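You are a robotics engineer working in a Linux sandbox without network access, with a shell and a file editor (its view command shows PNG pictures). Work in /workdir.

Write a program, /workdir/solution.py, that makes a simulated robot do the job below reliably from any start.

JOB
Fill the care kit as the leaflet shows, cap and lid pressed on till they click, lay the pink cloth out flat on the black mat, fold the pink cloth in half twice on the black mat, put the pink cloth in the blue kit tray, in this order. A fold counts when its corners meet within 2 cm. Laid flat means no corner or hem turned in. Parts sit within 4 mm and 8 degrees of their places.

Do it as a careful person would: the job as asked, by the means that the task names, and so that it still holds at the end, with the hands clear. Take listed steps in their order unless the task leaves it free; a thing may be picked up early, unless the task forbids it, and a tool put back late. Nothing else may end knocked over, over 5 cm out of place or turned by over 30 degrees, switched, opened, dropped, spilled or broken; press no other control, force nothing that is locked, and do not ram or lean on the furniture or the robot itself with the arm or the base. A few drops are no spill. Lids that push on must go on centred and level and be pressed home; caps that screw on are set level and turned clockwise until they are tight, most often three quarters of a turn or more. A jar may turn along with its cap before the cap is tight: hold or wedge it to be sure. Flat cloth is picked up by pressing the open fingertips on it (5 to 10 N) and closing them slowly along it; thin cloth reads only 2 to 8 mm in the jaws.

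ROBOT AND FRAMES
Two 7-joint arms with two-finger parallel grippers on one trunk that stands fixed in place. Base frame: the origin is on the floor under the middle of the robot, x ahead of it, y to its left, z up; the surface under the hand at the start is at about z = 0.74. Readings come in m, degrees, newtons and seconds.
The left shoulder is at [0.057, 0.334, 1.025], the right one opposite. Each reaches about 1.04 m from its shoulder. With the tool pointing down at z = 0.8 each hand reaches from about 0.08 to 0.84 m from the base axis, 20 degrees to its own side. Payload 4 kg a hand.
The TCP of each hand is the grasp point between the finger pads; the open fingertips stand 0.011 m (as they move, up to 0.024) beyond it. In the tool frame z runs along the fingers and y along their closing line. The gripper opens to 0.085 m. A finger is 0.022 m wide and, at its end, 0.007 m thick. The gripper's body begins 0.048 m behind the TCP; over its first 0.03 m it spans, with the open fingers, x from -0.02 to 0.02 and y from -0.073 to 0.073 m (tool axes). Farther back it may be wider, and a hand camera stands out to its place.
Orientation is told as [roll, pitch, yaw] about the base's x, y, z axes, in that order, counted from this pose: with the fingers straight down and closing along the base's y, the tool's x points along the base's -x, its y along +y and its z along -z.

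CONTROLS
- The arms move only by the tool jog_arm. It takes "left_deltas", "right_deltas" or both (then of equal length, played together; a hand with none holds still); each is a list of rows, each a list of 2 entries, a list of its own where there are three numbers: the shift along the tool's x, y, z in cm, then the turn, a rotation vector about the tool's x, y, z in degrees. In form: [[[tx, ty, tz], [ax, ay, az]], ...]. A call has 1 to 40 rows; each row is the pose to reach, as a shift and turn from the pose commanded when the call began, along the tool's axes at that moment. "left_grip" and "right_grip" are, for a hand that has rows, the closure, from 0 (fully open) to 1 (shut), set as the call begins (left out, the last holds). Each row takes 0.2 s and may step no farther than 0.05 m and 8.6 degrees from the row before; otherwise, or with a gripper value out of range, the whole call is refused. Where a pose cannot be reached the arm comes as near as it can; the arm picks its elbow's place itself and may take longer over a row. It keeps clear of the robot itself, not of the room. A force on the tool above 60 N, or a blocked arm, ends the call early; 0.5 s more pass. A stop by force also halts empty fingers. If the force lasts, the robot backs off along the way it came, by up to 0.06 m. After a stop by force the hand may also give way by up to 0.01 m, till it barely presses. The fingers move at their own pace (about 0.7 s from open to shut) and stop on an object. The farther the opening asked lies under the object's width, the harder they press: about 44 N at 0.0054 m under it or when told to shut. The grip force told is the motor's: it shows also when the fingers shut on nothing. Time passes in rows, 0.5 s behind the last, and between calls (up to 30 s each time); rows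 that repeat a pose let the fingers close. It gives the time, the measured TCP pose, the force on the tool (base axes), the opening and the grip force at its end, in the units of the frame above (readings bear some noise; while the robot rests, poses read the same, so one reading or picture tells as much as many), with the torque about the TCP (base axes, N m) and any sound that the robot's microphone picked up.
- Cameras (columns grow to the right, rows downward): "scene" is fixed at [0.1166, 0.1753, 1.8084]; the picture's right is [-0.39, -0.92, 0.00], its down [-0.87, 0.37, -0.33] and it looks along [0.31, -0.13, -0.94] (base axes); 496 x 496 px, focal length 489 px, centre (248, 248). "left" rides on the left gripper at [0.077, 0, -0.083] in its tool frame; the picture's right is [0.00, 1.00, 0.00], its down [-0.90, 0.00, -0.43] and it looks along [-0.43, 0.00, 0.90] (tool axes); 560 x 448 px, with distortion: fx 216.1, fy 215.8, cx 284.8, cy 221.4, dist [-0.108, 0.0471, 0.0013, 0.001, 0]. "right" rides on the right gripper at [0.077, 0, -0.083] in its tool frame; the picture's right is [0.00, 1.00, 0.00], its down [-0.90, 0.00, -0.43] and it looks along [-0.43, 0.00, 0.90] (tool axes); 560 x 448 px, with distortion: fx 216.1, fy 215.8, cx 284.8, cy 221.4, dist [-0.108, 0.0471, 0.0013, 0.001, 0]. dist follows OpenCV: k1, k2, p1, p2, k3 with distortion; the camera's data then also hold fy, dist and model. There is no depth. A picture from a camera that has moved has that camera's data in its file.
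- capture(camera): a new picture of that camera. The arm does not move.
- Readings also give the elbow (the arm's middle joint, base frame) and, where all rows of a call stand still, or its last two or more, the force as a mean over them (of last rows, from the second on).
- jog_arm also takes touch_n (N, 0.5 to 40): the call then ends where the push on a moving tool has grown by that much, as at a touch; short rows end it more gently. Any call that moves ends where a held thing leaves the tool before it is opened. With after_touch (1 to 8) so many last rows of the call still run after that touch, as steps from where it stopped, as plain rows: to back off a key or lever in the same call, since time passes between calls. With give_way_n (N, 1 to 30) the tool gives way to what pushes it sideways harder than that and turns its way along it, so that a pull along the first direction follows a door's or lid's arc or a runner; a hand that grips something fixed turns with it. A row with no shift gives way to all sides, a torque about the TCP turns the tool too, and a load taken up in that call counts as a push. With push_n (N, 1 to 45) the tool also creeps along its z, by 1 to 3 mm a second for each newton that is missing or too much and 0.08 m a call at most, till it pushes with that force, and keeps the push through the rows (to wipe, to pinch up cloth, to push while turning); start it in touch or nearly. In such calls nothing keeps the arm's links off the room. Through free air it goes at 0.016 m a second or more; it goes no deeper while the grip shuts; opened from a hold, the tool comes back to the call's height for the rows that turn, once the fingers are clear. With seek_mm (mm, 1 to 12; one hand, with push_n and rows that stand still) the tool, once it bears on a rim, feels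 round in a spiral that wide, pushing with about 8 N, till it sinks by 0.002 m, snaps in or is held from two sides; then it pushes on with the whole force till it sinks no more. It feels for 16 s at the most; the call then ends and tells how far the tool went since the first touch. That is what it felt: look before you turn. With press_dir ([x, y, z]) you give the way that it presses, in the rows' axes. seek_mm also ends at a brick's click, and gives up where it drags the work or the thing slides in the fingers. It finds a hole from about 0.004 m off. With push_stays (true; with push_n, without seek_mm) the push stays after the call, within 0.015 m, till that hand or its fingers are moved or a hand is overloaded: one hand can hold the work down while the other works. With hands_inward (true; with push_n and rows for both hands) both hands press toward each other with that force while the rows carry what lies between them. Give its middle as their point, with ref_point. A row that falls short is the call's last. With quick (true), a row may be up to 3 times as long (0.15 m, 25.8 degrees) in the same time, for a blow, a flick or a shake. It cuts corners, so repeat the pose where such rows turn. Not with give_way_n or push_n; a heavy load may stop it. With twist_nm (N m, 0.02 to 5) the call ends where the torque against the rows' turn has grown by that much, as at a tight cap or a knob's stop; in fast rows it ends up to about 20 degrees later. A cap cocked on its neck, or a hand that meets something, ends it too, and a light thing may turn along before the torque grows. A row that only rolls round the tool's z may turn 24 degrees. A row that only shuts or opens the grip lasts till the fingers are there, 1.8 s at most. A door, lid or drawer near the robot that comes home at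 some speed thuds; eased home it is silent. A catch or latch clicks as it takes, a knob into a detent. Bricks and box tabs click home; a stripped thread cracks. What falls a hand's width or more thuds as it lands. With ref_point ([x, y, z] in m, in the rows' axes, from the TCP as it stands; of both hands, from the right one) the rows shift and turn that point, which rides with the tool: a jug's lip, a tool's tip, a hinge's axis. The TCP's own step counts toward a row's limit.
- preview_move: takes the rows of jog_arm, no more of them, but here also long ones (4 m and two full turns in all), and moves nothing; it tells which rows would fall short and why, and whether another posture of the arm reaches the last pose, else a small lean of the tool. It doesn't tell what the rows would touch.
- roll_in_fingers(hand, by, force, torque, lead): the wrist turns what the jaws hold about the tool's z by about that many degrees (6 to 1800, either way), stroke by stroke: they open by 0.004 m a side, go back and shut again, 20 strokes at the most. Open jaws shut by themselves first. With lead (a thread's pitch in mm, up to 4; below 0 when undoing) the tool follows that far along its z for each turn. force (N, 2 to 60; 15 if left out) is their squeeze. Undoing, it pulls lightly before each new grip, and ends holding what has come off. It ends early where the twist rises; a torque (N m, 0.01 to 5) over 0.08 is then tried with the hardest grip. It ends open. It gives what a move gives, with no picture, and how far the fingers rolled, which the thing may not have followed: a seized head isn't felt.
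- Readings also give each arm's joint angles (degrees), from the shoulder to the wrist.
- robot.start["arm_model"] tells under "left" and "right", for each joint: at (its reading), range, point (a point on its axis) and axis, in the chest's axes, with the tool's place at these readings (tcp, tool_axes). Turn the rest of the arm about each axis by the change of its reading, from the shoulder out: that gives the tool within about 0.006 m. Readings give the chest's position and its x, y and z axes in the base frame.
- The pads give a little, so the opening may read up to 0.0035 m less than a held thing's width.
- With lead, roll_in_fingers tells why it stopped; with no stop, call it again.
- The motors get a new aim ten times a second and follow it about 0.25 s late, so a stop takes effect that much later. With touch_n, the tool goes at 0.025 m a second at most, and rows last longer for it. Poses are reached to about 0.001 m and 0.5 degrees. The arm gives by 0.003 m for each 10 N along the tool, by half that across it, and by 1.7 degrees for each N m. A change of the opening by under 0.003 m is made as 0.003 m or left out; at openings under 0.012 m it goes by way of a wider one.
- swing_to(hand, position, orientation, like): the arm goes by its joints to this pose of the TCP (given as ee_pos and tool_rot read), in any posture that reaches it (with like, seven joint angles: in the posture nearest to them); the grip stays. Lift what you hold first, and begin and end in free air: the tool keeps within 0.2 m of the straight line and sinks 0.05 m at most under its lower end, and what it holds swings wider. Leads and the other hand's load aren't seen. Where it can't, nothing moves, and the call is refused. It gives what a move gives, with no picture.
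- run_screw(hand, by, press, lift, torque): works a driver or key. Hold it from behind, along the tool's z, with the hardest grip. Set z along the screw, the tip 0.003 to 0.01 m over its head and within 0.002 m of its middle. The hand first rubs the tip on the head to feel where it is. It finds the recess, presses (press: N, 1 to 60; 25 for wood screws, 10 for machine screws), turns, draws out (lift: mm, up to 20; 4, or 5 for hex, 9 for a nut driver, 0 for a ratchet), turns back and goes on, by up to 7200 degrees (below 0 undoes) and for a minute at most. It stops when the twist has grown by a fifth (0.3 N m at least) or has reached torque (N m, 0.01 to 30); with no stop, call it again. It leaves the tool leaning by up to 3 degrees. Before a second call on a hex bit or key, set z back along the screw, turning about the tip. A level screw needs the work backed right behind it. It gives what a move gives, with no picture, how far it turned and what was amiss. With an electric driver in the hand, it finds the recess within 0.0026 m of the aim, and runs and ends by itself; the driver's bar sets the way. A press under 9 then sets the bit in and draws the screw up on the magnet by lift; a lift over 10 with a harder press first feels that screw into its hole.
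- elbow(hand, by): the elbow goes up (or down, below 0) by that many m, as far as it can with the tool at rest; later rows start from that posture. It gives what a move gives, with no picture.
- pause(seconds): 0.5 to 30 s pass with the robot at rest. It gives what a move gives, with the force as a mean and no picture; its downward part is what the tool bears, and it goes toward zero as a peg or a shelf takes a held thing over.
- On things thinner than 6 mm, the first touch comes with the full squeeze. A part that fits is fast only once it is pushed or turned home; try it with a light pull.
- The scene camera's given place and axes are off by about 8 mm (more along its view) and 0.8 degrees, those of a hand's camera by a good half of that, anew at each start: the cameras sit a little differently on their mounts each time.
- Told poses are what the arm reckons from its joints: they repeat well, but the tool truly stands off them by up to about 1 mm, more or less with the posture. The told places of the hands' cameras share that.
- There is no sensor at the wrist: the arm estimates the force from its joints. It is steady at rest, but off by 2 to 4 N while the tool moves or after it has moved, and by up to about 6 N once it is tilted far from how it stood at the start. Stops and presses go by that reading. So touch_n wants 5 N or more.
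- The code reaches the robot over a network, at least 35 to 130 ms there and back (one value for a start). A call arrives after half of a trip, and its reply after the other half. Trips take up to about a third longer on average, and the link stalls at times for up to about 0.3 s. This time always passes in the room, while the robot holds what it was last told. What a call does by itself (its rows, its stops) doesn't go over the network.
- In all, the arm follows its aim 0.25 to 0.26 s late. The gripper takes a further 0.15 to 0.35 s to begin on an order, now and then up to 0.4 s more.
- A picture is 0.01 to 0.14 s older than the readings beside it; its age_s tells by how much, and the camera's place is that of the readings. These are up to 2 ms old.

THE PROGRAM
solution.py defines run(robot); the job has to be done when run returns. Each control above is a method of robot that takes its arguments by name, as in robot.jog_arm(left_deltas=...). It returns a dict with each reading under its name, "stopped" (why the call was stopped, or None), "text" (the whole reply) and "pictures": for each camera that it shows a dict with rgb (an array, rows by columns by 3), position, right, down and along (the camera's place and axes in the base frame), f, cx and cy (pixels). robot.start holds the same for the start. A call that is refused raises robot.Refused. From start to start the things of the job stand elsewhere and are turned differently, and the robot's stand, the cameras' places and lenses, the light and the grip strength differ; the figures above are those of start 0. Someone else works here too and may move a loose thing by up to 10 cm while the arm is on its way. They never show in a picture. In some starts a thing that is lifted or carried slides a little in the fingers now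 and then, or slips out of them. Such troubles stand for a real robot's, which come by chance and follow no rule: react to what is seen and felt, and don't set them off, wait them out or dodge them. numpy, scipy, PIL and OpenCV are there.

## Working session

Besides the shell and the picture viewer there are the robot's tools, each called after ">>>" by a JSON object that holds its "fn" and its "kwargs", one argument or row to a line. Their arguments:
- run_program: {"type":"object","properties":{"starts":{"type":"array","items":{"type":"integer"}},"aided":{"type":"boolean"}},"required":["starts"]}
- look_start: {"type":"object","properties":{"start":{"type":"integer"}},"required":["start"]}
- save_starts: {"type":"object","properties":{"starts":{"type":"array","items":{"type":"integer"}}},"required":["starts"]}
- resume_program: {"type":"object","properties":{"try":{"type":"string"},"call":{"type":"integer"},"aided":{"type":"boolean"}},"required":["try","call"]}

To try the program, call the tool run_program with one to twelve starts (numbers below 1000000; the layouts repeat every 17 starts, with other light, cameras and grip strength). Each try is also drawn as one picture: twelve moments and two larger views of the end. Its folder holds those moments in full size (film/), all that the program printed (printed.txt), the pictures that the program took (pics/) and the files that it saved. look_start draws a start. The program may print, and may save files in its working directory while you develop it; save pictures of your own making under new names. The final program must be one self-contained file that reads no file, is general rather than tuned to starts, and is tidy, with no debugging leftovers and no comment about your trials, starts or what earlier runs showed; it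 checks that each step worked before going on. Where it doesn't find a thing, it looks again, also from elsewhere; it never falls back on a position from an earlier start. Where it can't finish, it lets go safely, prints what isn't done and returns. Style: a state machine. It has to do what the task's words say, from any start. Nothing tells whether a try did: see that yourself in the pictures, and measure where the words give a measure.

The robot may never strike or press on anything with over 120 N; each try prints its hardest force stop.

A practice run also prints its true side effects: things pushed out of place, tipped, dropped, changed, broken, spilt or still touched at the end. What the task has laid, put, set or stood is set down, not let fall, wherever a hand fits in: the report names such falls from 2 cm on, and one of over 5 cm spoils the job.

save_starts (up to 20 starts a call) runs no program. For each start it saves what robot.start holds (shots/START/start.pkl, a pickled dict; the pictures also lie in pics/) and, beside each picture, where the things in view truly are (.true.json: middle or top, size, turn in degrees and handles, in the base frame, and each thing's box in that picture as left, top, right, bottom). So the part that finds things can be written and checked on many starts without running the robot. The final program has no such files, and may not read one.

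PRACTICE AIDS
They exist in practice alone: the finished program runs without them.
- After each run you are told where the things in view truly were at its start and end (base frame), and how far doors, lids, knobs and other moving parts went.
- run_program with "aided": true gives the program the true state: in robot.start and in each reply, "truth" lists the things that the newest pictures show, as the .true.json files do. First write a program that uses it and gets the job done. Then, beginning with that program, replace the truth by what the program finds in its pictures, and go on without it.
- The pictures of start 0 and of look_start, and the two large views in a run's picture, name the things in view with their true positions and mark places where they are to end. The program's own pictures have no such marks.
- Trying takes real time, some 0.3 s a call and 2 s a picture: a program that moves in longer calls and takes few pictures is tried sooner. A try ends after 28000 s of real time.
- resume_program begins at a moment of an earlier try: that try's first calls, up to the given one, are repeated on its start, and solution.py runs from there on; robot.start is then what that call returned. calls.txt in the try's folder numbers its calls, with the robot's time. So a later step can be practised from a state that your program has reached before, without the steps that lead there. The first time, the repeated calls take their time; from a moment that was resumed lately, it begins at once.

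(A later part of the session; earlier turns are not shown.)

```bash
cd /workdir && cat src/30_kitsee.py src/50_job.py
```

```text
# ---------------------------------------------------------------------------- the kit

TRAY_FLOOR = TABLE + 0.004
BLOCK_TOP = TABLE + 0.020
TRAY_RIM = TABLE + 0.024
TRAY_HALF = np.array([0.1475, 0.1])
COMPARTMENT = np.array([0.0475, 0.0, 0.0])  # its middle, in the tray's frame
POCKETS = {  # x and y in the tray's frame, radius
    'tin': (-0.0783, -0.0637, 0.0225), 'blower': (-0.0783, 0.0001, 0.0197),
    'mist': (-0.0743, 0.0678, 0.0155), 'brush': (-0.1262, -0.0558, 0.0140),
    'swab': (-0.1243, 0.0081, 0.0100), 'dropper': (-0.1202, 0.0678, 0.0124)}
GREY_SHADE = np.array([1.0, 0.0, -0.65])  # high on the grey block, low on all that borders on it


def tray_outline(empty):
    """The grey block's sides and the rims of its empty pockets."""
    points, normals = rectangle((-0.1475, -0.1), (-0.0525, 0.1), BLOCK_TOP - TABLE)
    points, normals = [points], [-normals]
    for x, y, radius in (POCKETS[name] for name in empty):
        points.append([x, y, BLOCK_TOP - TABLE] + radius * ring(36))
        normals.append(ring(36))
    return Outline(np.vstack(points), np.vstack(normals), GREY_SHADE)


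def spot_tray(view):
    """A rough place of the tray: a big blue square with the grey block beside it."""
    blue = spot_rectangle(view, 'tray', TRAY_RIM - 0.004, 0.02)
    if blue is None:
        return None
    middle, _, turn = blue
    places = [Place(at(middle, TABLE) - COMPARTMENT[0] * towards(a), wrap(a)) for a in turn + np.arange(4) * 90]
    block = [-0.1, 0, BLOCK_TOP - TABLE] + grid(0.04, 0.01) * [1, 2, 0]
    return max(places, key=lambda place: view.colour_at(place.world(block), 'grey').mean()
               - view.colour_at(place.world(block), 'dark').mean())


class Part:
    """A round part. profile lists (height, radius, colour up to the next entry), in mm from its foot."""

    SLANTS = 36  # pictures of it are kept for this many slants of the line of sight

    def __init__(self, profile, hold, rim):
        self.hold = hold / 1000  # the fingertips' height over the foot
        self.rim_height, self.rim_radius = np.array(rim) / 1000  # its outline from straight above
        self.heights, self.radii = np.array([entry[:2] for entry in profile]).T / 1000
        self.bands = np.array([COLOURS.index(entry[2]) if entry[2] else -1 for entry in profile])
        self.height, self.radius = self.heights[-1], self.radii.max()
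        self.width = 2 * np.interp(self.hold + np.arange(0, 0.03, 0.001), self.heights, self.radii, right=0).max()
        self.pixels, self.colours, self.weights = (
            np.array(column) for column in zip(*(self.draw(math.pi * k / self.SLANTS) for k in range(self.SLANTS + 1))))

    def draw(self, slant):
        """The part seen from this slant: each pixel's place (sideways, up, toward the eye), colour and weight.
        Weights are positive on the part and negative around it."""
        tall, wide = math.hypot(self.height / 2, self.radius) + 0.007, self.radius + 0.007
        side, up, depth = np.meshgrid(np.arange(-wide, wide, 0.0025), np.arange(-tall, tall, 0.0025),
                                      np.arange(0.06, -0.06, -0.0005))
        z = self.height / 2 + up * math.sin(slant) + depth * math.cos(slant)
        out = np.hypot(side, depth * math.sin(slant) - up * math.cos(slant))
        solid = out < np.interp(z, self.heights, self.radii, left=-1, right=-1)
        z, depth = (np.take_along_axis(a, solid.argmax(-1)[..., None], -1)[..., 0] for a in (z, depth))
        colours = np.where(solid.any(-1), self.bands[np.searchsorted(self.heights, z) - 1], -1)
        gap, nearest = distance_transform_edt(colours < 0, return_indices=True)
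        colours, depth = colours[tuple(nearest)], depth[tuple(nearest)]
        weights = np.zeros(gap.shape)
        for colour in set(self.bands) - {-1}:
            on, around = (colours == colour) & (gap == 0), (colours == colour) & (gap < 2.5) & ~solid.any(-1)
            weights += math.sqrt(on.sum()) * (on / max(on.sum(), 1) - 0.9 * around / max(around.sum(), 1))
        pixels = np.stack([side[..., 0], up[..., 0], depth], -1).reshape(-1, 3)
        return pixels, colours.ravel(), weights.ravel() / max(weights[weights > 0].sum(), 1e-9)

    def likeness(self, views, middles, axis=UP):
        """For each of the middles: do the views show the part's colours there, and not around it?"""
        total, seen = np.zeros(len(middles)), np.zeros(len(middles))
        for view in views:
            sight = unit(view.origin - middles)
            side = unit(np.cross(axis, sight) + 1e-9)
            slant = np.rint(np.arccos(np.clip(sight @ axis, -1, 1)) / math.pi * self.SLANTS).astype(int)
            points = middles[:, None] + self.pixels[slant] @ np.stack([side, np.cross(sight, side), sight], 1)
            weights = self.weights[slant]
            whole = (np.abs(weights) * view.shows(points)).sum(1) > 0.9 * np.abs(weights).sum(1)
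            total += whole * (weights * view.colour_at(points, self.colours[slant])).sum(1)
            seen += whole
        return total / np.maximum(seen, 1)

    def sharpen(self, views, middles, axis=UP):
        """The likeliest of the middles, made more exact, and its likeness."""
        for finer in (grid(0.004, 0.002), grid(0.0014, 0.0007), np.zeros((1, 3))):
            likeness = self.likeness(views, middles, axis)
            middles = middles[likeness.argmax()] + finer
        return middles[0], likeness.max()

    def spot(self, views, feet):
        """Where among the feet the part most likely stands, with bare table round it, and its likeness there."""
        hint, seen = np.zeros(len(feet)), np.zeros(len(feet))
        for view, k in itertools.product(views, np.flatnonzero(self.bands >= 0)):
            band = feet + UP * self.heights[k:k + 2].mean()
            hint += view.colour_at(band, self.bands[k]) * view.shows(band) * (1 if self.bands[k] > DARK else 0.3)
            seen += view.shows(band)
        hint /= np.maximum(seen, 1)
        likely = hint >= hint.max() / 4
        feet, hint = feet[likely], hint[likely]
        round_it = feet[:, None] + ring(12) * (self.radius + 0.006)
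        bare = np.max([view.colour_at(round_it, 'table') * view.shows(round_it) for view in views], 0).mean(1)
        best = (hint * ramp(bare, 0.3, 0.7)).argsort()[-250:]
        middle, likeness = self.sharpen(views, feet[best[bare[best] >= min(0.5, bare[best].max())]] + UP * self.height / 2)
        return middle - UP * self.height / 2, likeness


DARK = COLOURS.index('dark')
PARTS = {
    'blower': Part([(0, 19, 'red'), (20, 19, 'red'), (35, 20.5, 'red'), (52, 16, 'red'), (62, 5, None),
                    (88, 2, None)], hold=24, rim=(38, 20.3)),
    'lid': Part([(0, 22.5, 'purple'), (11, 22.5, None)], hold=1.5, rim=(11, 22.5)),
    'mist': Part([(0, 15, 'blue'), (18, 15, None), (48, 15, 'blue'), (58, 15, 'blue'), (64, 9, 'white'),
                  (74, 9, 'white'), (75, 6.5, 'white'), (89, 6.5, None)], hold=36, rim=(58, 15)),
    'tin': Part([(0, 22, None), (23, 22, None), (24, 20, 'white'), (30, 20, None)], hold=17.5, rim=(30, 20)),
    'brush': Part([(0, 13.5, 'yellow'), (35, 13.5, 'yellow'), (36, 11, 'dark'), (53, 14, 'dark'),
                   (60, 12, None)], hold=20, rim=(54, 14)),
    'swab': Part([(0, 9.5, 'green'), (20, 9.5, None), (44, 9.5, 'green'), (56, 9.5, 'white'),
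                  (66, 9.5, None)], hold=36, rim=(66, 9.5)),
    'dropper': Part([(0, 12, 'brown'), (12, 12, None), (34, 12, 'brown'), (40, 12, 'brown'), (46, 7.5, 'dark'),
                     (56, 7.5, 'dark'), (57, 4.5, 'dark'), (68, 4.5, None)], hold=22, rim=(40, 12)),
    'cap': Part([(0, 11.5, 'brown'), (27, 11, 'orange'), (28, 11, None)], hold=8, rim=(28, 11))}


def centre_of_rings(view, guess, radius):
    """The point near guess round which the view, taken from straight above, shows the crispest rings."""
    offsets = np.arange(radius - 0.004, radius + 0.0025, 0.0004)[:, None, None] * ring(40)
    for steps in (grid(0.004, 0.0008), grid(0.0008, 0.0002), grid(0.0002, 0.00005)):
        centres = guess + steps
        rings = np.stack([view.sample(view.rgb[..., k], centres[:, None, None] + offsets) for k in range(3)], -1)
        slope = np.diff(np.sqrt(rings + 5), axis=1)
        slope /= np.sqrt(np.sqrt((slope ** 2).sum((1, 3), keepdims=True)) + 0.3)
        guess = centres[(slope.mean(2) ** 2).sum((1, 2)).argmax()]
    return guess


def clearance(points, tray, standing):
    """How far the points stay from the tray and from the standing parts, a list of (part, foot)."""
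    local = tray.local(points)
    beside = (np.abs(local[:, :2]) - TRAY_HALF).max(1)
    above = points[:, 2] - np.where(local[:, 0] > -0.056, TRAY_RIM, BLOCK_TOP)
    gaps = [np.maximum(beside, above * 8).min()]
    for part, foot in standing:
        offset = points - foot
        widest = np.maximum.accumulate(part.radii[::-1])[::-1]
        beside = norm(offset[:, :2]) - np.interp(offset[:, 2], part.heights, widest)
        gaps.append(np.maximum(beside, offset[:, 2] - part.height).min())
    return min(gaps)


def unseen_share(points, tray, views):
    """The share of the points where something unknown may stand: no view has seen the table or the tray
    through them. Toward the table's near edge the views see the floor instead, so those do not count."""
    free = [(view.colour_at(points, 'table') + view.colour_at(points, 'tray') > 0.4) & view.shows(points)
            for view in views]
    return 1 - (np.any(free, 0) | (points[:, 0] < tray.origin[0])).mean()


def holding_pose(part, foot, heading, pitch):
    """The hand's pose when it holds the part that stands at foot."""
    lean = math.radians(abs(pitch))
    tips = foot + UP * (part.hold + 0.011 * math.sin(lean))
    pose = Pose(tips + UP * min(0.012, (part.height - tips[2] + foot[2]) / 2), heading, pitch)
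    return pose.holding([0, 0, tip_length(part.width) - (pose.point - tips)[2] / math.cos(lean)], pose.point)


def best_pose(part, foot, pitch, spare, tray, standing, views=()):
    """(cost, pose): the hold at foot that leaves most room, with the fingers opened by spare."""
    body, ahead = np.vstack(hand_pieces(part.width + spare)), azimuth('right', foot)
    options = [(math.inf, None)]
    for heading in ahead + np.arange(-125, 126, 10):
        pose = holding_pose(part, foot, heading, pitch)
        if reachable('right', pose) and reachable('right', pose.shifted(UP * 0.12)):
            points = pose.point + body @ pose.axes.T
            room = clearance(points, tray, standing)
            cost = 3 * ramp(room, 0.012, 0) + 3000 * max(0.001 - room, 0) + abs(heading - ahead) / 300
            options.append((cost + (10 * unseen_share(points, tray, views) if views else 0), pose))
    return min(options, key=lambda option: option[0])


# ---------------------------------------------------------------------------- the state machines

REST = {'left': Pose(np.array([0.5, 0.35, 1.05]), 0, 20), 'right': Pose(np.array([0.4, -0.4, 1.05]), 20, 20)}
OVER_PARTS = TABLE + 0.11  # nothing of the kit stands this high


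def lookout(hand, point, height, heading=0.0, pitch=0.0):
    """The pose that has the hand's camera straight above point."""
    return reaching(hand, CAMERA_ON_TOOL, at(point, TABLE + height), heading, pitch)


class Machine:
    """Each state is a method that does one step and returns the next state, or None at the end."""

    def __init__(self, hands):
        self.hands = hands
        self.tries = {}

    def run(self):
        state = self.begin
        while state:
            try:
                state = state()
            except Interrupted as reason:
                print('Interrupted:', reason)
                self.count('recover', 12)
                state = self.recover

    def count(self, what, most):
        """Counts a try at something and gives up when there have been too many."""
        self.tries[what] = self.tries.get(what, 0) + 1
        if self.tries[what] > most:
            raise GiveUp(f'too many tries: {what}')
        return self.tries[what]

    def look_from(self, hand, pose, opening=None):
        now = self.hands.pose[hand]
        self.hands.move(**{hand: [now.at_least(min(pose.point[2], OVER_PARTS + 0.03)), pose]}, opening=opening)
        return self.hands.look(hand)


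KIT_ORDER = ('tin', 'blower', 'mist', 'lid', 'cap', 'brush', 'swab', 'dropper')  # the leaflet's steps
CLOSURES = {'lid': ('tin', 0.024), 'cap': ('mist', 0.066)}  # what it closes, and how high it sits on that
FINGER_ROOM = 0.016


class KitJob(Machine):
    """Fills the kit with the right hand."""

    def __init__(self, hands):
        super().__init__(hands)
        self.tray = None
        self.views = []  # the last survey of the loose parts
        self.loose = {}  # name: foot, of the parts on the table
        self.seated = {}  # name: foot in the tray's frame
        self.held = None  # (name, the hand's pose at the part's foot)
        self.goal = None  # the hand's pose when the held part is home

    # ---- finding the kit

    def begin(self):
        for hand in ('left', 'right'):
            self.hands.swing(hand, REST[hand])
        self.hands.set_opening(FULL_OPENING, 'left', 'right')
        return self.calibrate

    def empty_pockets(self):
        return [name for name in POCKETS if name not in self.seated]

    def find_tray(self):
        """Looks over the table from one spot after another till the tray shows."""
        for spot in ((0.52, -0.2), (0.42, -0.05), (0.62, -0.3), (0.45, -0.4)):
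            view = self.look_from('right', lookout('right', spot, 0.45, pitch=12))
            rough = spot_tray(view)
            if rough:
                self.tray, _, share = align(tray_outline(self.empty_pockets()), rough, [view])
                if share > 0.35:
                    return view
        raise GiveUp('the tray is nowhere to be seen')

    def calibrate(self):
        """Finds how the right camera sits on its hand, from views of the pockets from several sides."""
        self.count('calibrate', 3)
        views = [self.find_tray()]
        block = self.tray.world([-0.1, 0, 0])
        ahead = azimuth('right', block)
        for heading, height in ((0, 0.23), (90, 0.23), (0, 0.32), (-90, 0.23)):
            spot = block + 0.02 * towards(ahead + heading)
            views.append(self.look_from('right', lookout('right', spot, height, ahead + heading)))
        self.tray, mount, share = align(tray_outline(POCKETS), self.tray, views, self.hands.mounts['right'])
        if share < 0.75:
            return self.calibrate
        self.hands.mounts['right'] = mount
        return self.survey

    def survey(self):
        """Finds the parts that are still on the table."""
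        spots = ((-0.12, -0.1), (0.03, -0.12), (0.16, -0.14), (0.18, -0.33), (0.03, -0.33), (-0.12, -0.33))
        self.views = [self.look_from('right', lookout('right', self.tray.origin + [x, y, 0], 0.36, pitch=16))
                      for x, y in spots]
        feet = self.tray.origin + [0.08, -0.15, 0] + grid(0.36, 0.004)
        feet = feet[(np.abs(self.tray.local(feet)[:, :2]) > TRAY_HALF + 0.005).any(1)]
        self.loose = {}
        for name, part in PARTS.items():
            if name not in self.seated:
                foot, likeness = part.spot(self.views, feet)
                if likeness > 0.35:
                    self.loose[name] = foot
                    feet = feet[norm(feet - foot) > part.radius + 0.006]
        return self.pick

    # ---- filling the kit

    def seat_of(self, name):
        """Where the part's foot belongs."""
        if name in CLOSURES:
            under, height = CLOSURES[name]
            return self.tray.world(self.seated[under]) + UP * height
        return at(self.tray.world(POCKETS[name]), TRAY_FLOOR)

    def standing(self, *but):
        feet = {**self.loose, **{name: self.tray.world(foot) for name, foot in self.seated.items()}}
        return [(PARTS[name], foot) for name, foot in feet.items() if name not in but]

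    def setting_pose(self, name, pitch):
        under = CLOSURES.get(name, (name,))[0]
        return best_pose(PARTS[name], self.seat_of(name), pitch, 0.008, self.tray, self.standing(name, under))

    def picking_pose(self, name):
        """The hold that leaves most room, both where the part stands and where it goes."""
        best = (math.inf, None)
        for pitch in sorted(range(-36, 37, 4), key=abs):
            if abs(pitch) / 6 < best[0]:
                cost, pose = best_pose(PARTS[name], self.loose[name], pitch, FINGER_ROOM, self.tray,
                                       self.standing(name), self.views)
                if pose:
                    cost += abs(pitch) / 6 + self.setting_pose(name, pitch)[0]
                    best = min(best, (cost, pose), key=lambda option: option[0])
        if best[1] is None:
            raise GiveUp(f'the {name} is out of reach')
        return best[1]

    def look_down_on(self, point, pose, hanging=0.025):
        """A view from straight above point, with the hand turned much as in pose and its load over all parts."""
        above = replace(pose, pitch=np.clip(pose.pitch, -8, 16)).holding(CAMERA_ON_TOOL, point)
        above = above.at_least(OVER_PARTS + hanging)
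        if not reachable('right', above):
            heading = azimuth('right', point) if pose.pitch >= 0 else pose.heading
            above = lookout('right', point, 0.25 + hanging, heading)
        self.hands.move(right=[self.hands.pose['right'].at_least(OVER_PARTS + hanging), above])
        return self.hands.look('right')

    def measure(self, name, foot, pose, views=()):
        """The exact foot of the part if it stands at about the given one, else None."""
        part = PARTS[name]
        view = self.look_down_on(foot, pose)
        foot = at(centre_of_rings(view, foot + UP * part.rim_height, part.rim_radius), foot[2])
        return foot if part.likeness([view, *views], np.array([foot + UP * part.height / 2]))[0] > 0.3 else None

    def pick(self):
        name = next((name for name in KIT_ORDER if name not in self.seated), None)
        if name is None:
            return None
        self.count(name, 5)
        if name not in self.loose:
            return self.survey
        part, pose = PARTS[name], self.picking_pose(name)
        foot = self.measure(name, self.loose[name], pose)
        if foot is None:
            return self.survey
        pose = holding_pose(part, foot, pose.heading, pose.pitch)
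        self.hands.move(right=pose.at_least(OVER_PARTS + 0.025), opening=part.width + FINGER_ROOM)
        if self.hands.feel('right', pose, 8):
            raise Interrupted('the fingers met something')
        self.hands.set_opening(part.width - 0.011, 'right')
        if not -0.009 < self.hands.opening('right') - part.width < 0.003:
            raise Interrupted('the fingers are empty')
        self.held = name, pose.shifted(-foot)
        del self.loose[name]
        return self.carry

    def carry(self):
        name, hold = self.held
        part = PARTS[name]
        pose = self.setting_pose(name, hold.pitch)[1]
        view = self.look_down_on(self.seat_of(name), pose, hold.point[2])
        tray, _, share = align(tray_outline(self.empty_pockets()), self.tray, [view])
        if share < 0.35:
            self.find_tray()
            return self.carry
        self.tray = tray
        seat = self.seat_of(name)
        if name in CLOSURES:
            under = PARTS[CLOSURES[name][0]]
            rim = centre_of_rings(view, at(seat, TRAY_FLOOR + under.rim_height), under.rim_radius)
            entry = TRAY_FLOOR + under.height
        else:
            rim = centre_of_rings(view, at(seat, BLOCK_TOP), POCKETS[name][2])
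            entry = BLOCK_TOP
        self.goal = holding_pose(part, at(rim, seat[2]), pose.heading, hold.pitch)
        self.hands.move(right=[self.goal.at_least(OVER_PARTS + hold.point[2]),
                               self.goal.shifted(UP * (entry - seat[2] + 0.02))])
        return self.press_on if name in CLOSURES else self.insert

    def short_of_goal(self):
        return self.hands.measured('right').point[2] - self.goal.point[2]

    def insert(self):
        self.hands.feel('right', self.goal.shifted(-UP * 0.004))
        if self.short_of_goal() > 0.003:
            self.hands.press('right', 12, 3, seek_mm=4)
        return self.let_go

    def press_on(self):
        self.hands.feel('right', self.goal.shifted(-UP * 0.004))
        for force in (20, 30):
            if not self.hands.heard_click():
                self.hands.press('right', force, 6)
        return self.let_go

    def let_go(self):
        name, _ = self.held
        self.hands.set_opening(PARTS[name].width + 0.008, 'right')
        self.held = None
        self.hands.move(right=self.hands.pose['right'].at_least(OVER_PARTS + 0.035))
        seat = self.seat_of(name)
        foot = self.measure(name, seat, self.hands.pose['right'], [self.hands.look('right')])
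        if foot is None or norm(foot - seat) > 0.003:
            return self.survey
        self.seated[name] = self.tray.local(seat)
        return self.pick

    def recover(self):
        self.held = None
        self.hands.set_opening(min(FULL_OPENING, self.hands.opening('right') + 0.015), 'right')
        return self.survey
```

```bash
cd /workdir && cat dev/spy.py dev/nokit.py dev/e30.py dev/res.py dev/e31.py dev/mk.sh
```

```text
# ---- development wrapper
import builtins, time as _time, pickle as _pickle
CAP = 1e9
_log = open('log.txt', 'a', buffering=1)
def print(*a): builtins.print(*a, file=_log)
_NAMES = dict(tin='silver polish tin', blower='red dust blower', mist='blue mist bottle', lid='purple tin lid', cap='orange pump cap', brush='yellow port brush', swab='green swab tube', dropper='brown dropper bottle', tray='blue kit tray', cloth='pink cloth', mat='black mat')
def _r(v, k=1000, n=1): return (np.asarray(v, float) * k).round(n).tolist()
def _i(v): return np.rint(np.asarray(v, float) * 1000).astype(int).tolist()
class Spy:
    def __init__(s, r):
        s.r = r; s.start = r.start; s.Refused = r.Refused; s.n = 0; s.truth = {}; s.t0 = _time.time(); s.take(r.start); s.last = r.start; s.job = None; s.story = []; s.state = ''; s.dbg = None
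    def take(s, out):
        s.truth.update({t['name']: t for t in out.get('truth', [])})
    def T(s, n): return s.truth.get(_NAMES[n])
    def C(s): return np.array(s.T('cloth')['own_corners']) if s.T('cloth') else None
    def __getattr__(s, name):
        def call(**kw):
            out = getattr(s.r, name)(**kw); s.n += 1; s.take(out)
            if name != 'capture': s.last = out
            notes = ' '.join(l for l in out['text'].split('\n') if not l.startswith(('left_', 'right_', 'time_s', 'chest', 'left joints', 'right joints', 'truth')))
            if name == 'capture':
                h = kw['camera']; print(f'  #{s.n} capture {h}')
                if h == 'scene': return out
                cv2.imwrite(f'shot_{s.n:03d}.png', out['pictures'][h]['rgb'][..., ::-1]) if isinstance(s.job, ClothJob) else 0; q = s.job.hands.measured(h); _pickle.dump((out['pictures'][h], (q.point, *q.angles), s.job.hands.opening(h), s.job.hands.mounts.get(h), out.get('truth')), open(f'cap_{s.n:03d}.pkl', 'wb'))
            else:
                hs = [h for h in ('left', 'right') if h + '_deltas' in kw or kw.get('hand') == h]
                opts = {k: (round(float(v), 2) if isinstance(v, float) else v) for k, v in kw.items() if not k.endswith('deltas') and k not in ('press_dir', 'position', 'orientation', 'like')}
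                print(f'  #{s.n} t={out["time_s"]}', opts, *[f"{h[0]} {_r(out[h+'_ee_pos'])} {out[h+'_tool_rot']} F={out[h+'_force']} w={out[h+'_gripper_width']*1000:.1f}/{out[h+'_gripper_force']}" for h in hs], notes[:260])
                if getattr(s.job, 'held', None) and s.T(s.job.held[0]): t = s.T(s.job.held[0]); print('      inhand', s.job.held[0], _r(np.array(t['centre']) - out['right_ee_pos'], n=0), t['tilt'])
                if isinstance(s.job, ClothJob) and s.job.mat and s.T('cloth'): print('      cloth', _i(s.C() - s.job.mat.origin), s.T('cloth').get('lies_open'))
            return out
        return call
def _trace(cls, name, show=None):
    f = getattr(cls, name)
    def g(self, *a, **k):
        if show is None:
            SPY.job = self; SPY.state = name; print(f'STATE {name} t={SPY.last.get("time_s")} wall={_time.time()-SPY.t0:.0f}')
            if SPY.last.get('time_s', 0) > CAP and name in ('inspect', 'survey', 'pick'): raise GiveUp('CAP')
        out = f(self, *a, **k)
        if show: print('   ', name, show(self, out, *a))
        return out
    g.__name__ = name
    setattr(cls, name, g)
def _tracef(name, show):
    f = globals()[name]
    def g(*a, **k):
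        out = f(*a, **k); print('   ', name, show(out, *a)); return out
    globals()[name] = g
def _err(n, p):
    t = SPY.T(n)
    return f'{n} {_r(p)}' + (f' err {_r((np.array(p) - t["centre"])[:2])} z {t["foot_top_z"]} tilt {t["tilt"]}' if t else '')
_PN = {id(p): n for n, p in PARTS.items()}
_HELP = {'find_mat', 'empty_pockets', 'standing', 'short_of_goal', 'holds', 'let_go_', 'look_at_cloth'}
for _c in (KitJob, ClothJob):
    for _n in [n for n, f in vars(_c).items() if hasattr(f, '__code__') and n not in _HELP and f.__code__.co_argcount == 1 and not f.__code__.co_flags & 4]: _trace(_c, _n)
_trace(KitJob, 'measure', lambda s, o, n, *a: None if o is None else _err(n, o))
_trace(KitJob, 'picking_pose', lambda s, o, n: (n, o.angles.round()))
_trace(Part, 'spot', lambda s, o, *a: (_err(_PN[id(s)], o[0]), round(float(o[1]), 2)))
_tracef('align', lambda o, *a: (_r(o[0].origin[:2]), round(o[0].turn, 2), None if o[1] is None else _r(o[1]), round(float(o[2]), 2)))
_tracef('centre_of_rings', lambda o, v, g, *a: (_r(o), 'moved', _r((o - g)[:2])))

def _px(p): return tuple(int(round(x)) for x in ((SPY.dbg[1][1] + .27 - p[1]) * 1000, (SPY.dbg[1][0] + .27 - p[0]) * 1000))
def _save(): cv2.imwrite(SPY.dbg[2], SPY.dbg[0])
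def _note(text):
    SPY.story.append(text); print('  NOTE', text)
    if SPY.dbg: SPY.dbg[3] += 1; cv2.putText(SPY.dbg[0], text, (4, 540 - 24 * SPY.dbg[3]), 0, .8, (0, 255, 255), 2, cv2.LINE_AA); _save()
def _drawn(o, view, middle, room, z=TABLE):
    shape, whole = o
    if shape is None or not whole: return None
    cells = at(middle, z) + grid(0.27, 0.001)[::-1]
    im = np.ascontiguousarray(square(np.stack([view.sample(view.rgb[..., k], cells) for k in (2, 1, 0)], -1)).astype(np.uint8))
    im[square((room.gap(cells) > 0) & (room.gap(cells) < .006))] = (0, 0, 200)
    SPY.dbg = [im, middle, f'dbg_{SPY.n:03d}.png', 0]
    for t in shape.tips:
        c = (0, 255, 0) if t.flaw < 2 else (0, 160, 255)
        cv2.circle(im, _px(t.point), 5, c, 1, cv2.LINE_AA); cv2.putText(im, f'{t.flaw:.1f}', np.add(_px(t.point), (7, -5)).tolist(), 0, .6, c, 1, cv2.LINE_AA)
    C = SPY.C()
    if C is not None:
        for k, c in enumerate(C):
            cv2.drawMarker(im, _px(c), (255, 255, 0), cv2.MARKER_TILTED_CROSS, 7); cv2.putText(im, f'c{k}' + (f':{(c[2]-TABLE)*1000:.0f}' if c[2] > TABLE + .0075 else ''), np.add(_px(c), (5, 18)).tolist(), 0, .6, (255, 255, 0), 1, cv2.LINE_AA)
    _note(f'{shape.area / SIDE ** 2 * 100:.0f}'); print('    open', SPY.T('cloth') and SPY.T('cloth').get('lies_open'))
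    folds = getattr(SPY.job, 'folds', 0)
    if C is not None and folds == 1:
        o = np.argsort(-C[:, 1]); L, R = (sorted(k, key=lambda i: -SPY.flat[i, 0]) for k in (o[:2], o[2:]))
        _note('T-B' + ''.join(str(_i((C[k[1]] - C[k[0]])[:2])).replace(' ', '') for k in (L, R)))
    elif C is not None and folds == 2: _note(f'all{_i(norm(C[:, None] - C).max())}'); _note(''.join(str(_i((C[k] - C[np.argmax(SPY.flat @ [1, -1, 0])])[:2])).replace(' ', '') for k in np.argsort(-SPY.flat @ [2, -1, 0])[1:]))
    elif C is not None: SPY.flat = C
    return round(shape.area, 4), [(_i(t.point[:2] - room.mat.origin[:2]), round(t.angle), round(float(t.flaw), 1)) for t in shape.tips]
_tracef('cloth_shape', _drawn)
_tracef('hem_shift', lambda o, *a: o and _r(o))
def _slid(s, o, way):
    cv2.arrowedLine(SPY.dbg[0], _px(way[0].tip), _px(way[-1].tip), (0, 0, 255), 2, cv2.LINE_AA, tipLength=.1); _save(); SPY.story.append({'smooth': 'S', 'draw_out': 'D', 'centre': 'C', 'iron': 'I'}.get(SPY.state, '?'))
    return [(_i(q.tip - s.mat.origin), q.angles.round().tolist()) for q in way]
_trace(ClothMoves, 'slide', _slid)
def _pinched(s, o, holds):
    out = []
    for h, hold in holds.items():
        p = hold.pose.point + hold.pose.axes[:, 2] * tip_length(hold.grip.opening); y = hold.pose.axes[:, 1] * hold.grip.opening / 2
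        cv2.line(SPY.dbg[0], _px(p - y), _px(p + y), (255, 0, 0) if s.holding(h) else (0, 0, 255), 2, cv2.LINE_AA); cv2.putText(SPY.dbg[0], h[0], np.add(_px(p), (6, 0)).tolist(), 0, .6, (255, 0, 0), 1, cv2.LINE_AA)
        out.append((h, hold.pose.angles.round().tolist(), round(hold.turn), s.hands.opening(h)))
    _save(); SPY.story.append('P' + '/'.join(f'{s.hands.opening(h) * 1000:.1f}' for h in holds))
    return out
_trace(ClothMoves, 'gather', _pinched)
_trace(Shape, 'lies_in', lambda s, o, v: o or _note('MOVED'))
_trace(Shape, 'is_flat', lambda s, o, sl: (o, _i(s.lack), s.whole.turn))
_trace(Shape, 'is_rectangle', lambda s, o, w, l: (o, _i(sorted(cv2.minAreaRect(s.outline[:, :2].astype(np.float32))[1])), round(s.area / w / l, 2)))
def _trailed(s, o, *a):
    SPY.story.append('J' + '/'.join(f'{v * 1000:.1f}' for v in o.values())); return o
_trace(ClothMoves, 'trail', _trailed)
_run = run
def run(robot):
    global SPY
    SPY = Spy(robot)
    try: _run(SPY)
    finally: print('STORY', ' '.join(SPY.story))
    pass


def _run(robot):
    hands = Hands(robot); kit = SPY.job = KitJob(hands)
    kit.begin(); kit.calibrate()
    for n in KIT_ORDER: kit.seated[n] = kit.tray.local(kit.seat_of(n))
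    try: ClothJob(hands, kit.tray, kit.standing()).run()
    except GiveUp as reason: print('Not done:', reason)
CAP = 330
def shot(job, tag, hand='left'):
    v = job.hands.look(hand); cv2.imwrite(f'x_{SPY.n:03d}_{tag}.png', v.rgb[..., ::-1].astype(np.uint8)); return v
_inspect0 = ClothJob.inspect
def _inspect(self):
    global CAP
    folds = self.folds
    if folds: CAP = 480
    state = _inspect0(self)
    if folds and not self.folds: _note('REJECTED'); return self.fold_twice if folds == 1 else None
    return state
ClothJob.inspect = _inspect
_hs = hem_shift
def hem_shift(view, points, outward):
    cv2.imwrite(f'x_{SPY.n:03d}_pulled.png', view.rgb[..., ::-1].astype(np.uint8)); o = _hs(view, points, outward); SPY.story.append(f'h{(o or 0) * 1000:.1f}'); return o
_bd = Hands.bear_down
def _bear(self, paths, opening=None):
    _bd(self, paths, opening)
    if SPY.state == 'fold_twice' and 'right' in paths and round(opening * 1000) in (42, 30): shot(SPY.job, f'w{opening * 1000:.0f}', 'right')
Hands.bear_down = _bear
_carry = ClothMoves.carry
def _carried(self, stations, step):
    _carry(self, stations, step)
    if SPY.state == 'fold_twice' and len(stations) == 1: shot(self, 'lifted', 'right')
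ClothMoves.carry = _carried
_play = Hands.play
def _played(self, paths, opening=None, **k):
    if SPY.state == 'stow' and opening == 0.027: shot(SPY.job, 'flap', 'right')
    if SPY.state == 'stow' and opening == 0.03: shot(SPY.job, 'tray', 'right'); SPY.story.append(f'T{self.opening("right") * 1000:.1f}')
    o = _play(self, paths, opening, **k)
    if SPY.state == 'stow' and opening == 0.0: shot(SPY.job, 'held', 'right'); SPY.story.append(f'F{self.opening("right") * 1000:.1f}')
    return o
Hands.play = _played


# ---- set-up for resumed experiments (aided): given mat and mounts, no obstacles
import re as _re
def setup(robot, log):
    """log: the log of the try that is resumed; mat, tray and mounts are read from it."""
    rows = [eval(l.split('align', 1)[1]) for l in open(log) if l.strip().startswith('align')]
    rows = [r for r in rows if r[2]]
    (tray, tturn, rmount, _), (mat, mturn, lmount, _) = rows[0], rows[-1]
    robot.start = robot.pause(seconds=0.5)
    hands = Hands(robot); kit = KitJob(hands)
    hands.mounts = {'left': np.array(lmount) / 1000, 'right': np.array(rmount) / 1000}
    kit.tray = Place(at(np.array(tray) / 1000, TABLE), tturn)
    for n in KIT_ORDER: kit.seated[n] = kit.tray.local(kit.seat_of(n))
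    job = SPY.job = ClothJob(hands, kit.tray, kit.standing())
    job.mat = Place(at(np.array(mat) / 1000, TABLE), mturn)
    job.room = Room(job.mat, [], job.tray, job.standing)
    job.room.gaps = np.maximum(job.mat.origin[0] + 0.2 - square(job.mat.origin + grid(0.6, Room.STEP))[..., 0], 0)
    SPY.flat = np.array([[1, 1, 0], [1, -1, 0], [-1, -1, 0], [-1, 1, 0]])
    return job
def variant():
    f = '/workdir/dev/counter'; n = int(open(f).read()); open(f, 'w').write(str(n + 1)); return n
def shot(job, tag, hand='left'):
    v = job.hands.look(hand); cv2.imwrite(f'x_{SPY.n:03d}_{tag}.png', v.rgb[..., ::-1].astype(np.uint8)); return v
def say(job, tag):
    print('SAY', tag, _i(SPY.C() - job.mat.origin), 'jaws', [_r(job.hands.opening(h)) for h in ('left', 'right')])
def fold2_try(job, pull=.01, inside=.003, back_push=0., pitch=25, flip=True, film=('landed', 'w30', 'w18', 'shut'), depth=.004, stand=.028):
    H = job.hands; shape = job.shape
    def pic(tag):
        if tag in film: shot(job, tag, 'right')
    near_right, far_right, far_left, near_left = shape.corners()
    along = unit(near_left + far_left - near_right - far_right); back = np.cross(along, UP)
    hem, spine = shape.hem(-back, (near_right + near_left) / 2), shape.hem(back, (far_right + far_left) / 2)
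    def right_hold(p):
        h = astride(p, bearing(back), pitch)
        if flip: h = replace(h, pose=replace(h.pose, heading=h.pose.heading + 180, pitch=-pitch))
        return h
    holds = {'left': astride(spine - back * (stand + pull), bearing(back), 0), 'right': right_hold(hem)}
    job.approach(holds)
    left = job.land({'left': holds['left']})['left']
    for _ in range(2):
        left = replace(left, pose=left.pose.shifted(back * pull / 2)); job.bear_down({'left': left}, RIDGE.opening, [0.004])
    v = shot(job, 'pulled', 'right'); say(job, 'pulled')
    shift = hem_shift(v, hem + np.linspace(-0.025, 0.025, 11)[:, None] * along, -back)
    holds = {'left': left, **job.land({'right': right_hold(hem + back * (inside - (shift or 0)))})}
    pic('landed')
    if back_push:
        holds['left'] = replace(left, pose=left.pose.shifted(-back * back_push)); job.bear_down(holds, RIDGE.opening, [0.004] * 2); pic('pushed'); say(job, 'pushed')
    for opening in np.arange(.036, .0115, -.006):
        job.bear_down(holds, opening, [depth]); pic(f'w{opening*1000:.0f}')
    job.bear_down(holds, 0.004, [0.002] * 3, shut=True); pic('shut')
    job.bear_down(holds, 0.004, [-0.003] * 2, shut=True); say(job, 'pinched')
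    H.move(**{h: H.pose[h].shifted(UP * .04) for h in holds}, step=.012); shot(job, 'lifted', 'right'); say(job, 'lifted')
    return holds
def _run(robot):
    job = setup(robot, '/workdir/runs/075_start12/log.txt'); job.folds = 1
    job.look_at_cloth(TABLE + .002)
    V = [dict(pull=.018, inside=.003), dict(pull=.018, inside=.003, back_push=.008, film=('landed', 'pushed', 'w30', 'shut'))][variant()]; print('SAY', V)
    fold2_try(job, **V); job.folds = 2
    job.trail(job.mat.world([0.01, -0.125, 0]), job.mat.way(-90)); job.look_at_cloth(TABLE + .004)
#!/bin/bash
# mk.sh [extra dev files]: build solution.py with the development wrapper
cd /workdir; cat src/*.py dev/spy.py "$@" > solution.py; python3 -m py_compile solution.py
```

```bash
cd /workdir && dev/st.sh 079 400; for d in runs/079_start*; do echo $d $(grep -m1 "STATE fold_once" $d/log.txt) $(grep -m1 "STATE fold_twice" $d/log.txt) $(grep -m1 "STATE begin" $d/log.txt | tail -1); done; cat dev/st.sh dev/seg.sh dev/xs.py
```

```text
07:08:53
079_start0 Not done: CAP STORY 22 D 48 D 66 S 82 S 89 S 93 S S 95 S S 97 S 98 I 98 P2.0/0.0 90 S 96 P2.3/0.3
079_start1 STORY 29 D 75 S 88 S 97 S 97 S 97 C 97 P2.3/2.1 J2.3/2.1 49 T-B[-2,3][-2,1] h-4.2 h-8.4 h-10.6 P1.7/2.1 J1.7/2.1 25 all30 [-4,3][6,-23][7,7] F1.7 T1.7 26 all30 [-2,0][2,-22][-12,-27]
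079_start2 Interrupted: the hand fell short STORY 32 D 74 S 90 S 90 S 95 S 96 S 96 I 97 C 98 P2.1/2.1 J2.1/2.1 49 T-B[0,-3][0,-2] 50 T-B[0,-3][0,-2] h-4.7 h-10.1 h0.0 P2.1/2.1 J2.1/2.1 32 all144 [19,70][-108,16][-113,13] REJECTED
079_start3 Not done: CAP STORY 31 D 72 S S S 83 S 87 S 88 S 93 S 91 S 91 C 94 S 98 S 96 S 98 I 99 C
079_start4 STORY 28 D 62 S 73 S 79 S 69 S 74 S 92 S 96 S 98 S 97 I 99 P2.4/2.4 J2.4/2.4 50 T-B[-2,1][11,11] h-4.5 h-9.0 h0.0 P2.4/2.0 J2.0/2.0 32 all144 [37,66][-73,-3][-97,12] REJECTED
079_start7 STORY 31 D S 90 S 91 S 97 P2.1/2.1 J2.1/2.1 49 T-B[-4,6][-2,2] h-2.7 P2.1/2.5 J2.1/2.5 32 all156 [44,56][-99,5][-104,7] REJECTED
079_start9 STORY 33 D 33 D 50 D 51 D 51 D 62 S 97 C 99 P1.9/2.4 J1.9/2.4 49 T-B[-1,1][-1,1] h-4.9 h-8.0 h-11.2 P2.4/2.7 J2.7/2.7 23 all29 [3,8][7,-21][12,8] F3.2 T2.4 23 all11 [2,0][-2,-8][1,-8]
079_start10 STORY 26 D 79 S S 96 S 99 C 100 P2.0/2.0 J2.0/2.0 50 T-B[-1,-4][13,-4] h-5.4 h-11.1 h0.0 P2.0/2.5 J2.0/2.5 32 all129 [6,68][-110,11][-105,13] REJECTED
079_start13 Interrupted: the hand fell short Interrupted: the hand fell short Interrupted: the hand fell short Interrupted: the hand fell short Interrupted: the hand fell short Interrupted: the hand fell short Interrupted: the hand fell short Interrupted: the hand fell short Interrupted: the hand fell short Interrupted: the hand fell short Interrupted: the hand fell short Interrupted: the hand fell short Interrupted: the hand fell short Not done: too many tries: recover STORY 30 D 56 D 75 S 98 C 97 C 97 I 96 P2.3/2.1 J2.3/2.1 49 T-B[-1,4][-6,-1] 49 T-B[-1,4][-6,-1] 49 T-B[-1,4][-6,-1] 50 T-B[-1,4][-6,-1] 49 T-B[-1,4][-6,-1] 49 T-B[-1,4][-6,-1] 49 T-B[-1,4][-6,-1] 49 T-B[-1,4][-6,-1] 49 T-B[-1,4][-6,-1] 49 T-B[-1,4][-6,-1] 49 T-B[-1,4][-6,-1] 49 T-B[-1,4][-6,-1] 49 T-B[-1,4][-6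,-1]
079_start14 Interrupted: the hand fell short Interrupted: the hand fell short Interrupted: the hand fell short Not done: CAP STORY 34 D 34 D 71 S 71 S 94 S 95 S 93 S 95 C 96 S 97 S 96 S 97 S 94 P2.4/2.0
079_start15 Interrupted: stopped in row 1 (right hand): the force on the tool passed its limit at 60 N (the readings are from after the stop); the commanded pose is now the measured one STORY 32 D 55 D 79 S 90 S 94 S 97 S 97 S 98 P2.4/2.4 J2.4/2.4 50 T-B[-1,2][-4,0] MOVED 49 T-B[-1,2][-4,0] h-4.0 h-6.7 h-9.9 P2.1/2.8 J2.1/2.1 24 all12 [-3,5][3,-5][0,-4] F5.3 6 all23 [-3,4][5,-7][-14,-16] REJECTED
079_start16 STORY 28 D 60 S 66 S 69 S 95 S 96 S 96 P2.4/2.4 J2.4/2.4 49 T-B[-2,2][-2,1] h-5.5 h-10.8 h0.0 P2.1/2.4 J2.1/2.4 32 all138 [3,70][-114,14][-121,10] REJECTED
runs/079_start0 STATE fold_once t=264.1 wall=480 STATE begin t=0.0 wall=0
runs/079_start1 STATE fold_once t=162.7 wall=333 STATE fold_twice t=211.5 wall=459 STATE begin t=0.0 wall=0
runs/079_start10 STATE fold_once t=164.8 wall=276 STATE fold_twice t=208.8 wall=392 STATE begin t=0.0 wall=0
runs/079_start13 STATE fold_once t=160.2 wall=294 STATE fold_twice t=203.8 wall=407 STATE begin t=0.0 wall=0
runs/079_start14 STATE begin t=0.0 wall=0
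runs/079_start15 STATE fold_once t=197.3 wall=361 STATE fold_twice t=242.2 wall=475 STATE begin t=0.0 wall=0
runs/079_start16 STATE fold_once t=168.4 wall=317 STATE fold_twice t=212.1 wall=423 STATE begin t=0.0 wall=0
runs/079_start2 STATE fold_once t=194.3 wall=360 STATE fold_twice t=239.6 wall=468 STATE begin t=0.0 wall=0
runs/079_start3 STATE begin t=0.0 wall=0
runs/079_start4 STATE fold_once t=218.8 wall=430 STATE fold_twice t=267.7 wall=554 STATE begin t=0.0 wall=0
runs/079_start7 STATE fold_once t=153.6 wall=276 STATE fold_twice t=200.3 wall=388 STATE begin t=0.0 wall=0
runs/079_start9 STATE fold_once t=196.7 wall=385 STATE fold_twice t=243.3 wall=497 STATE begin t=0.0 wall=0
#!/bin/bash
cd /workdir; date +%T; for d in $(ls -d runs/$1* | sort -V); do echo $(basename $d) $(grep -h -E 'STORY|Not done|Interrupted' $d/log.txt | cut -c1-${2:-260}); done
#!/bin/bash
# seg.sh RUNDIR FROM TO [width]: log between two patterns, one line a call
sed -n "/$2/,/$3/p" /workdir/runs/$1/log.txt | sed -E 's/F=\[[^]]*\]//g; s/\{[^}]*\}//; s/\.[0-9]([],])/\1/g' | paste -sd' ' | sed 's/  #/\n#/g' | sed -E 's/ +/ /g; s/, /,/g' | cut -c1-${4:-200}
"""xs.py RUN cols scale [crop] [pattern]: montage of the x_*.png pictures"""
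import sys, glob, os, cv2, numpy as np
runs, cols, sc = sys.argv[1].split(','), int(sys.argv[2]), float(sys.argv[3])
crop = eval(sys.argv[4]) if len(sys.argv) > 4 else None
pats = sys.argv[5].split(',') if len(sys.argv) > 5 else ['']
L = []
for r in runs:
  for d in sorted(glob.glob(f'/workdir/runs/{r}*'), key=lambda d: int(d.split('start')[-1])):
    for f in sorted(f for p in pats for f in glob.glob(f'{d}/x_*{p}*.png')):
        im = cv2.imread(f)
        if crop: im = im[crop[1]:crop[3], crop[0]:crop[2]]
        im = cv2.resize(im, None, fx=sc, fy=sc, interpolation=cv2.INTER_AREA if sc < 1 else cv2.INTER_CUBIC)
        cv2.putText(im, d.split('/')[-1].replace('_start', 's') + ' ' + os.path.basename(f)[2:-4], (4, 14), 0, 0.5, (0, 255, 255), 1, cv2.LINE_AA); L.append(im)
while len(L) % cols: L.append(np.zeros_like(L[0]))
cv2.imwrite('/workdir/v/m.png', np.vstack([np.hstack(L[i:i + cols]) for i in range(0, len(L), cols)]))
```

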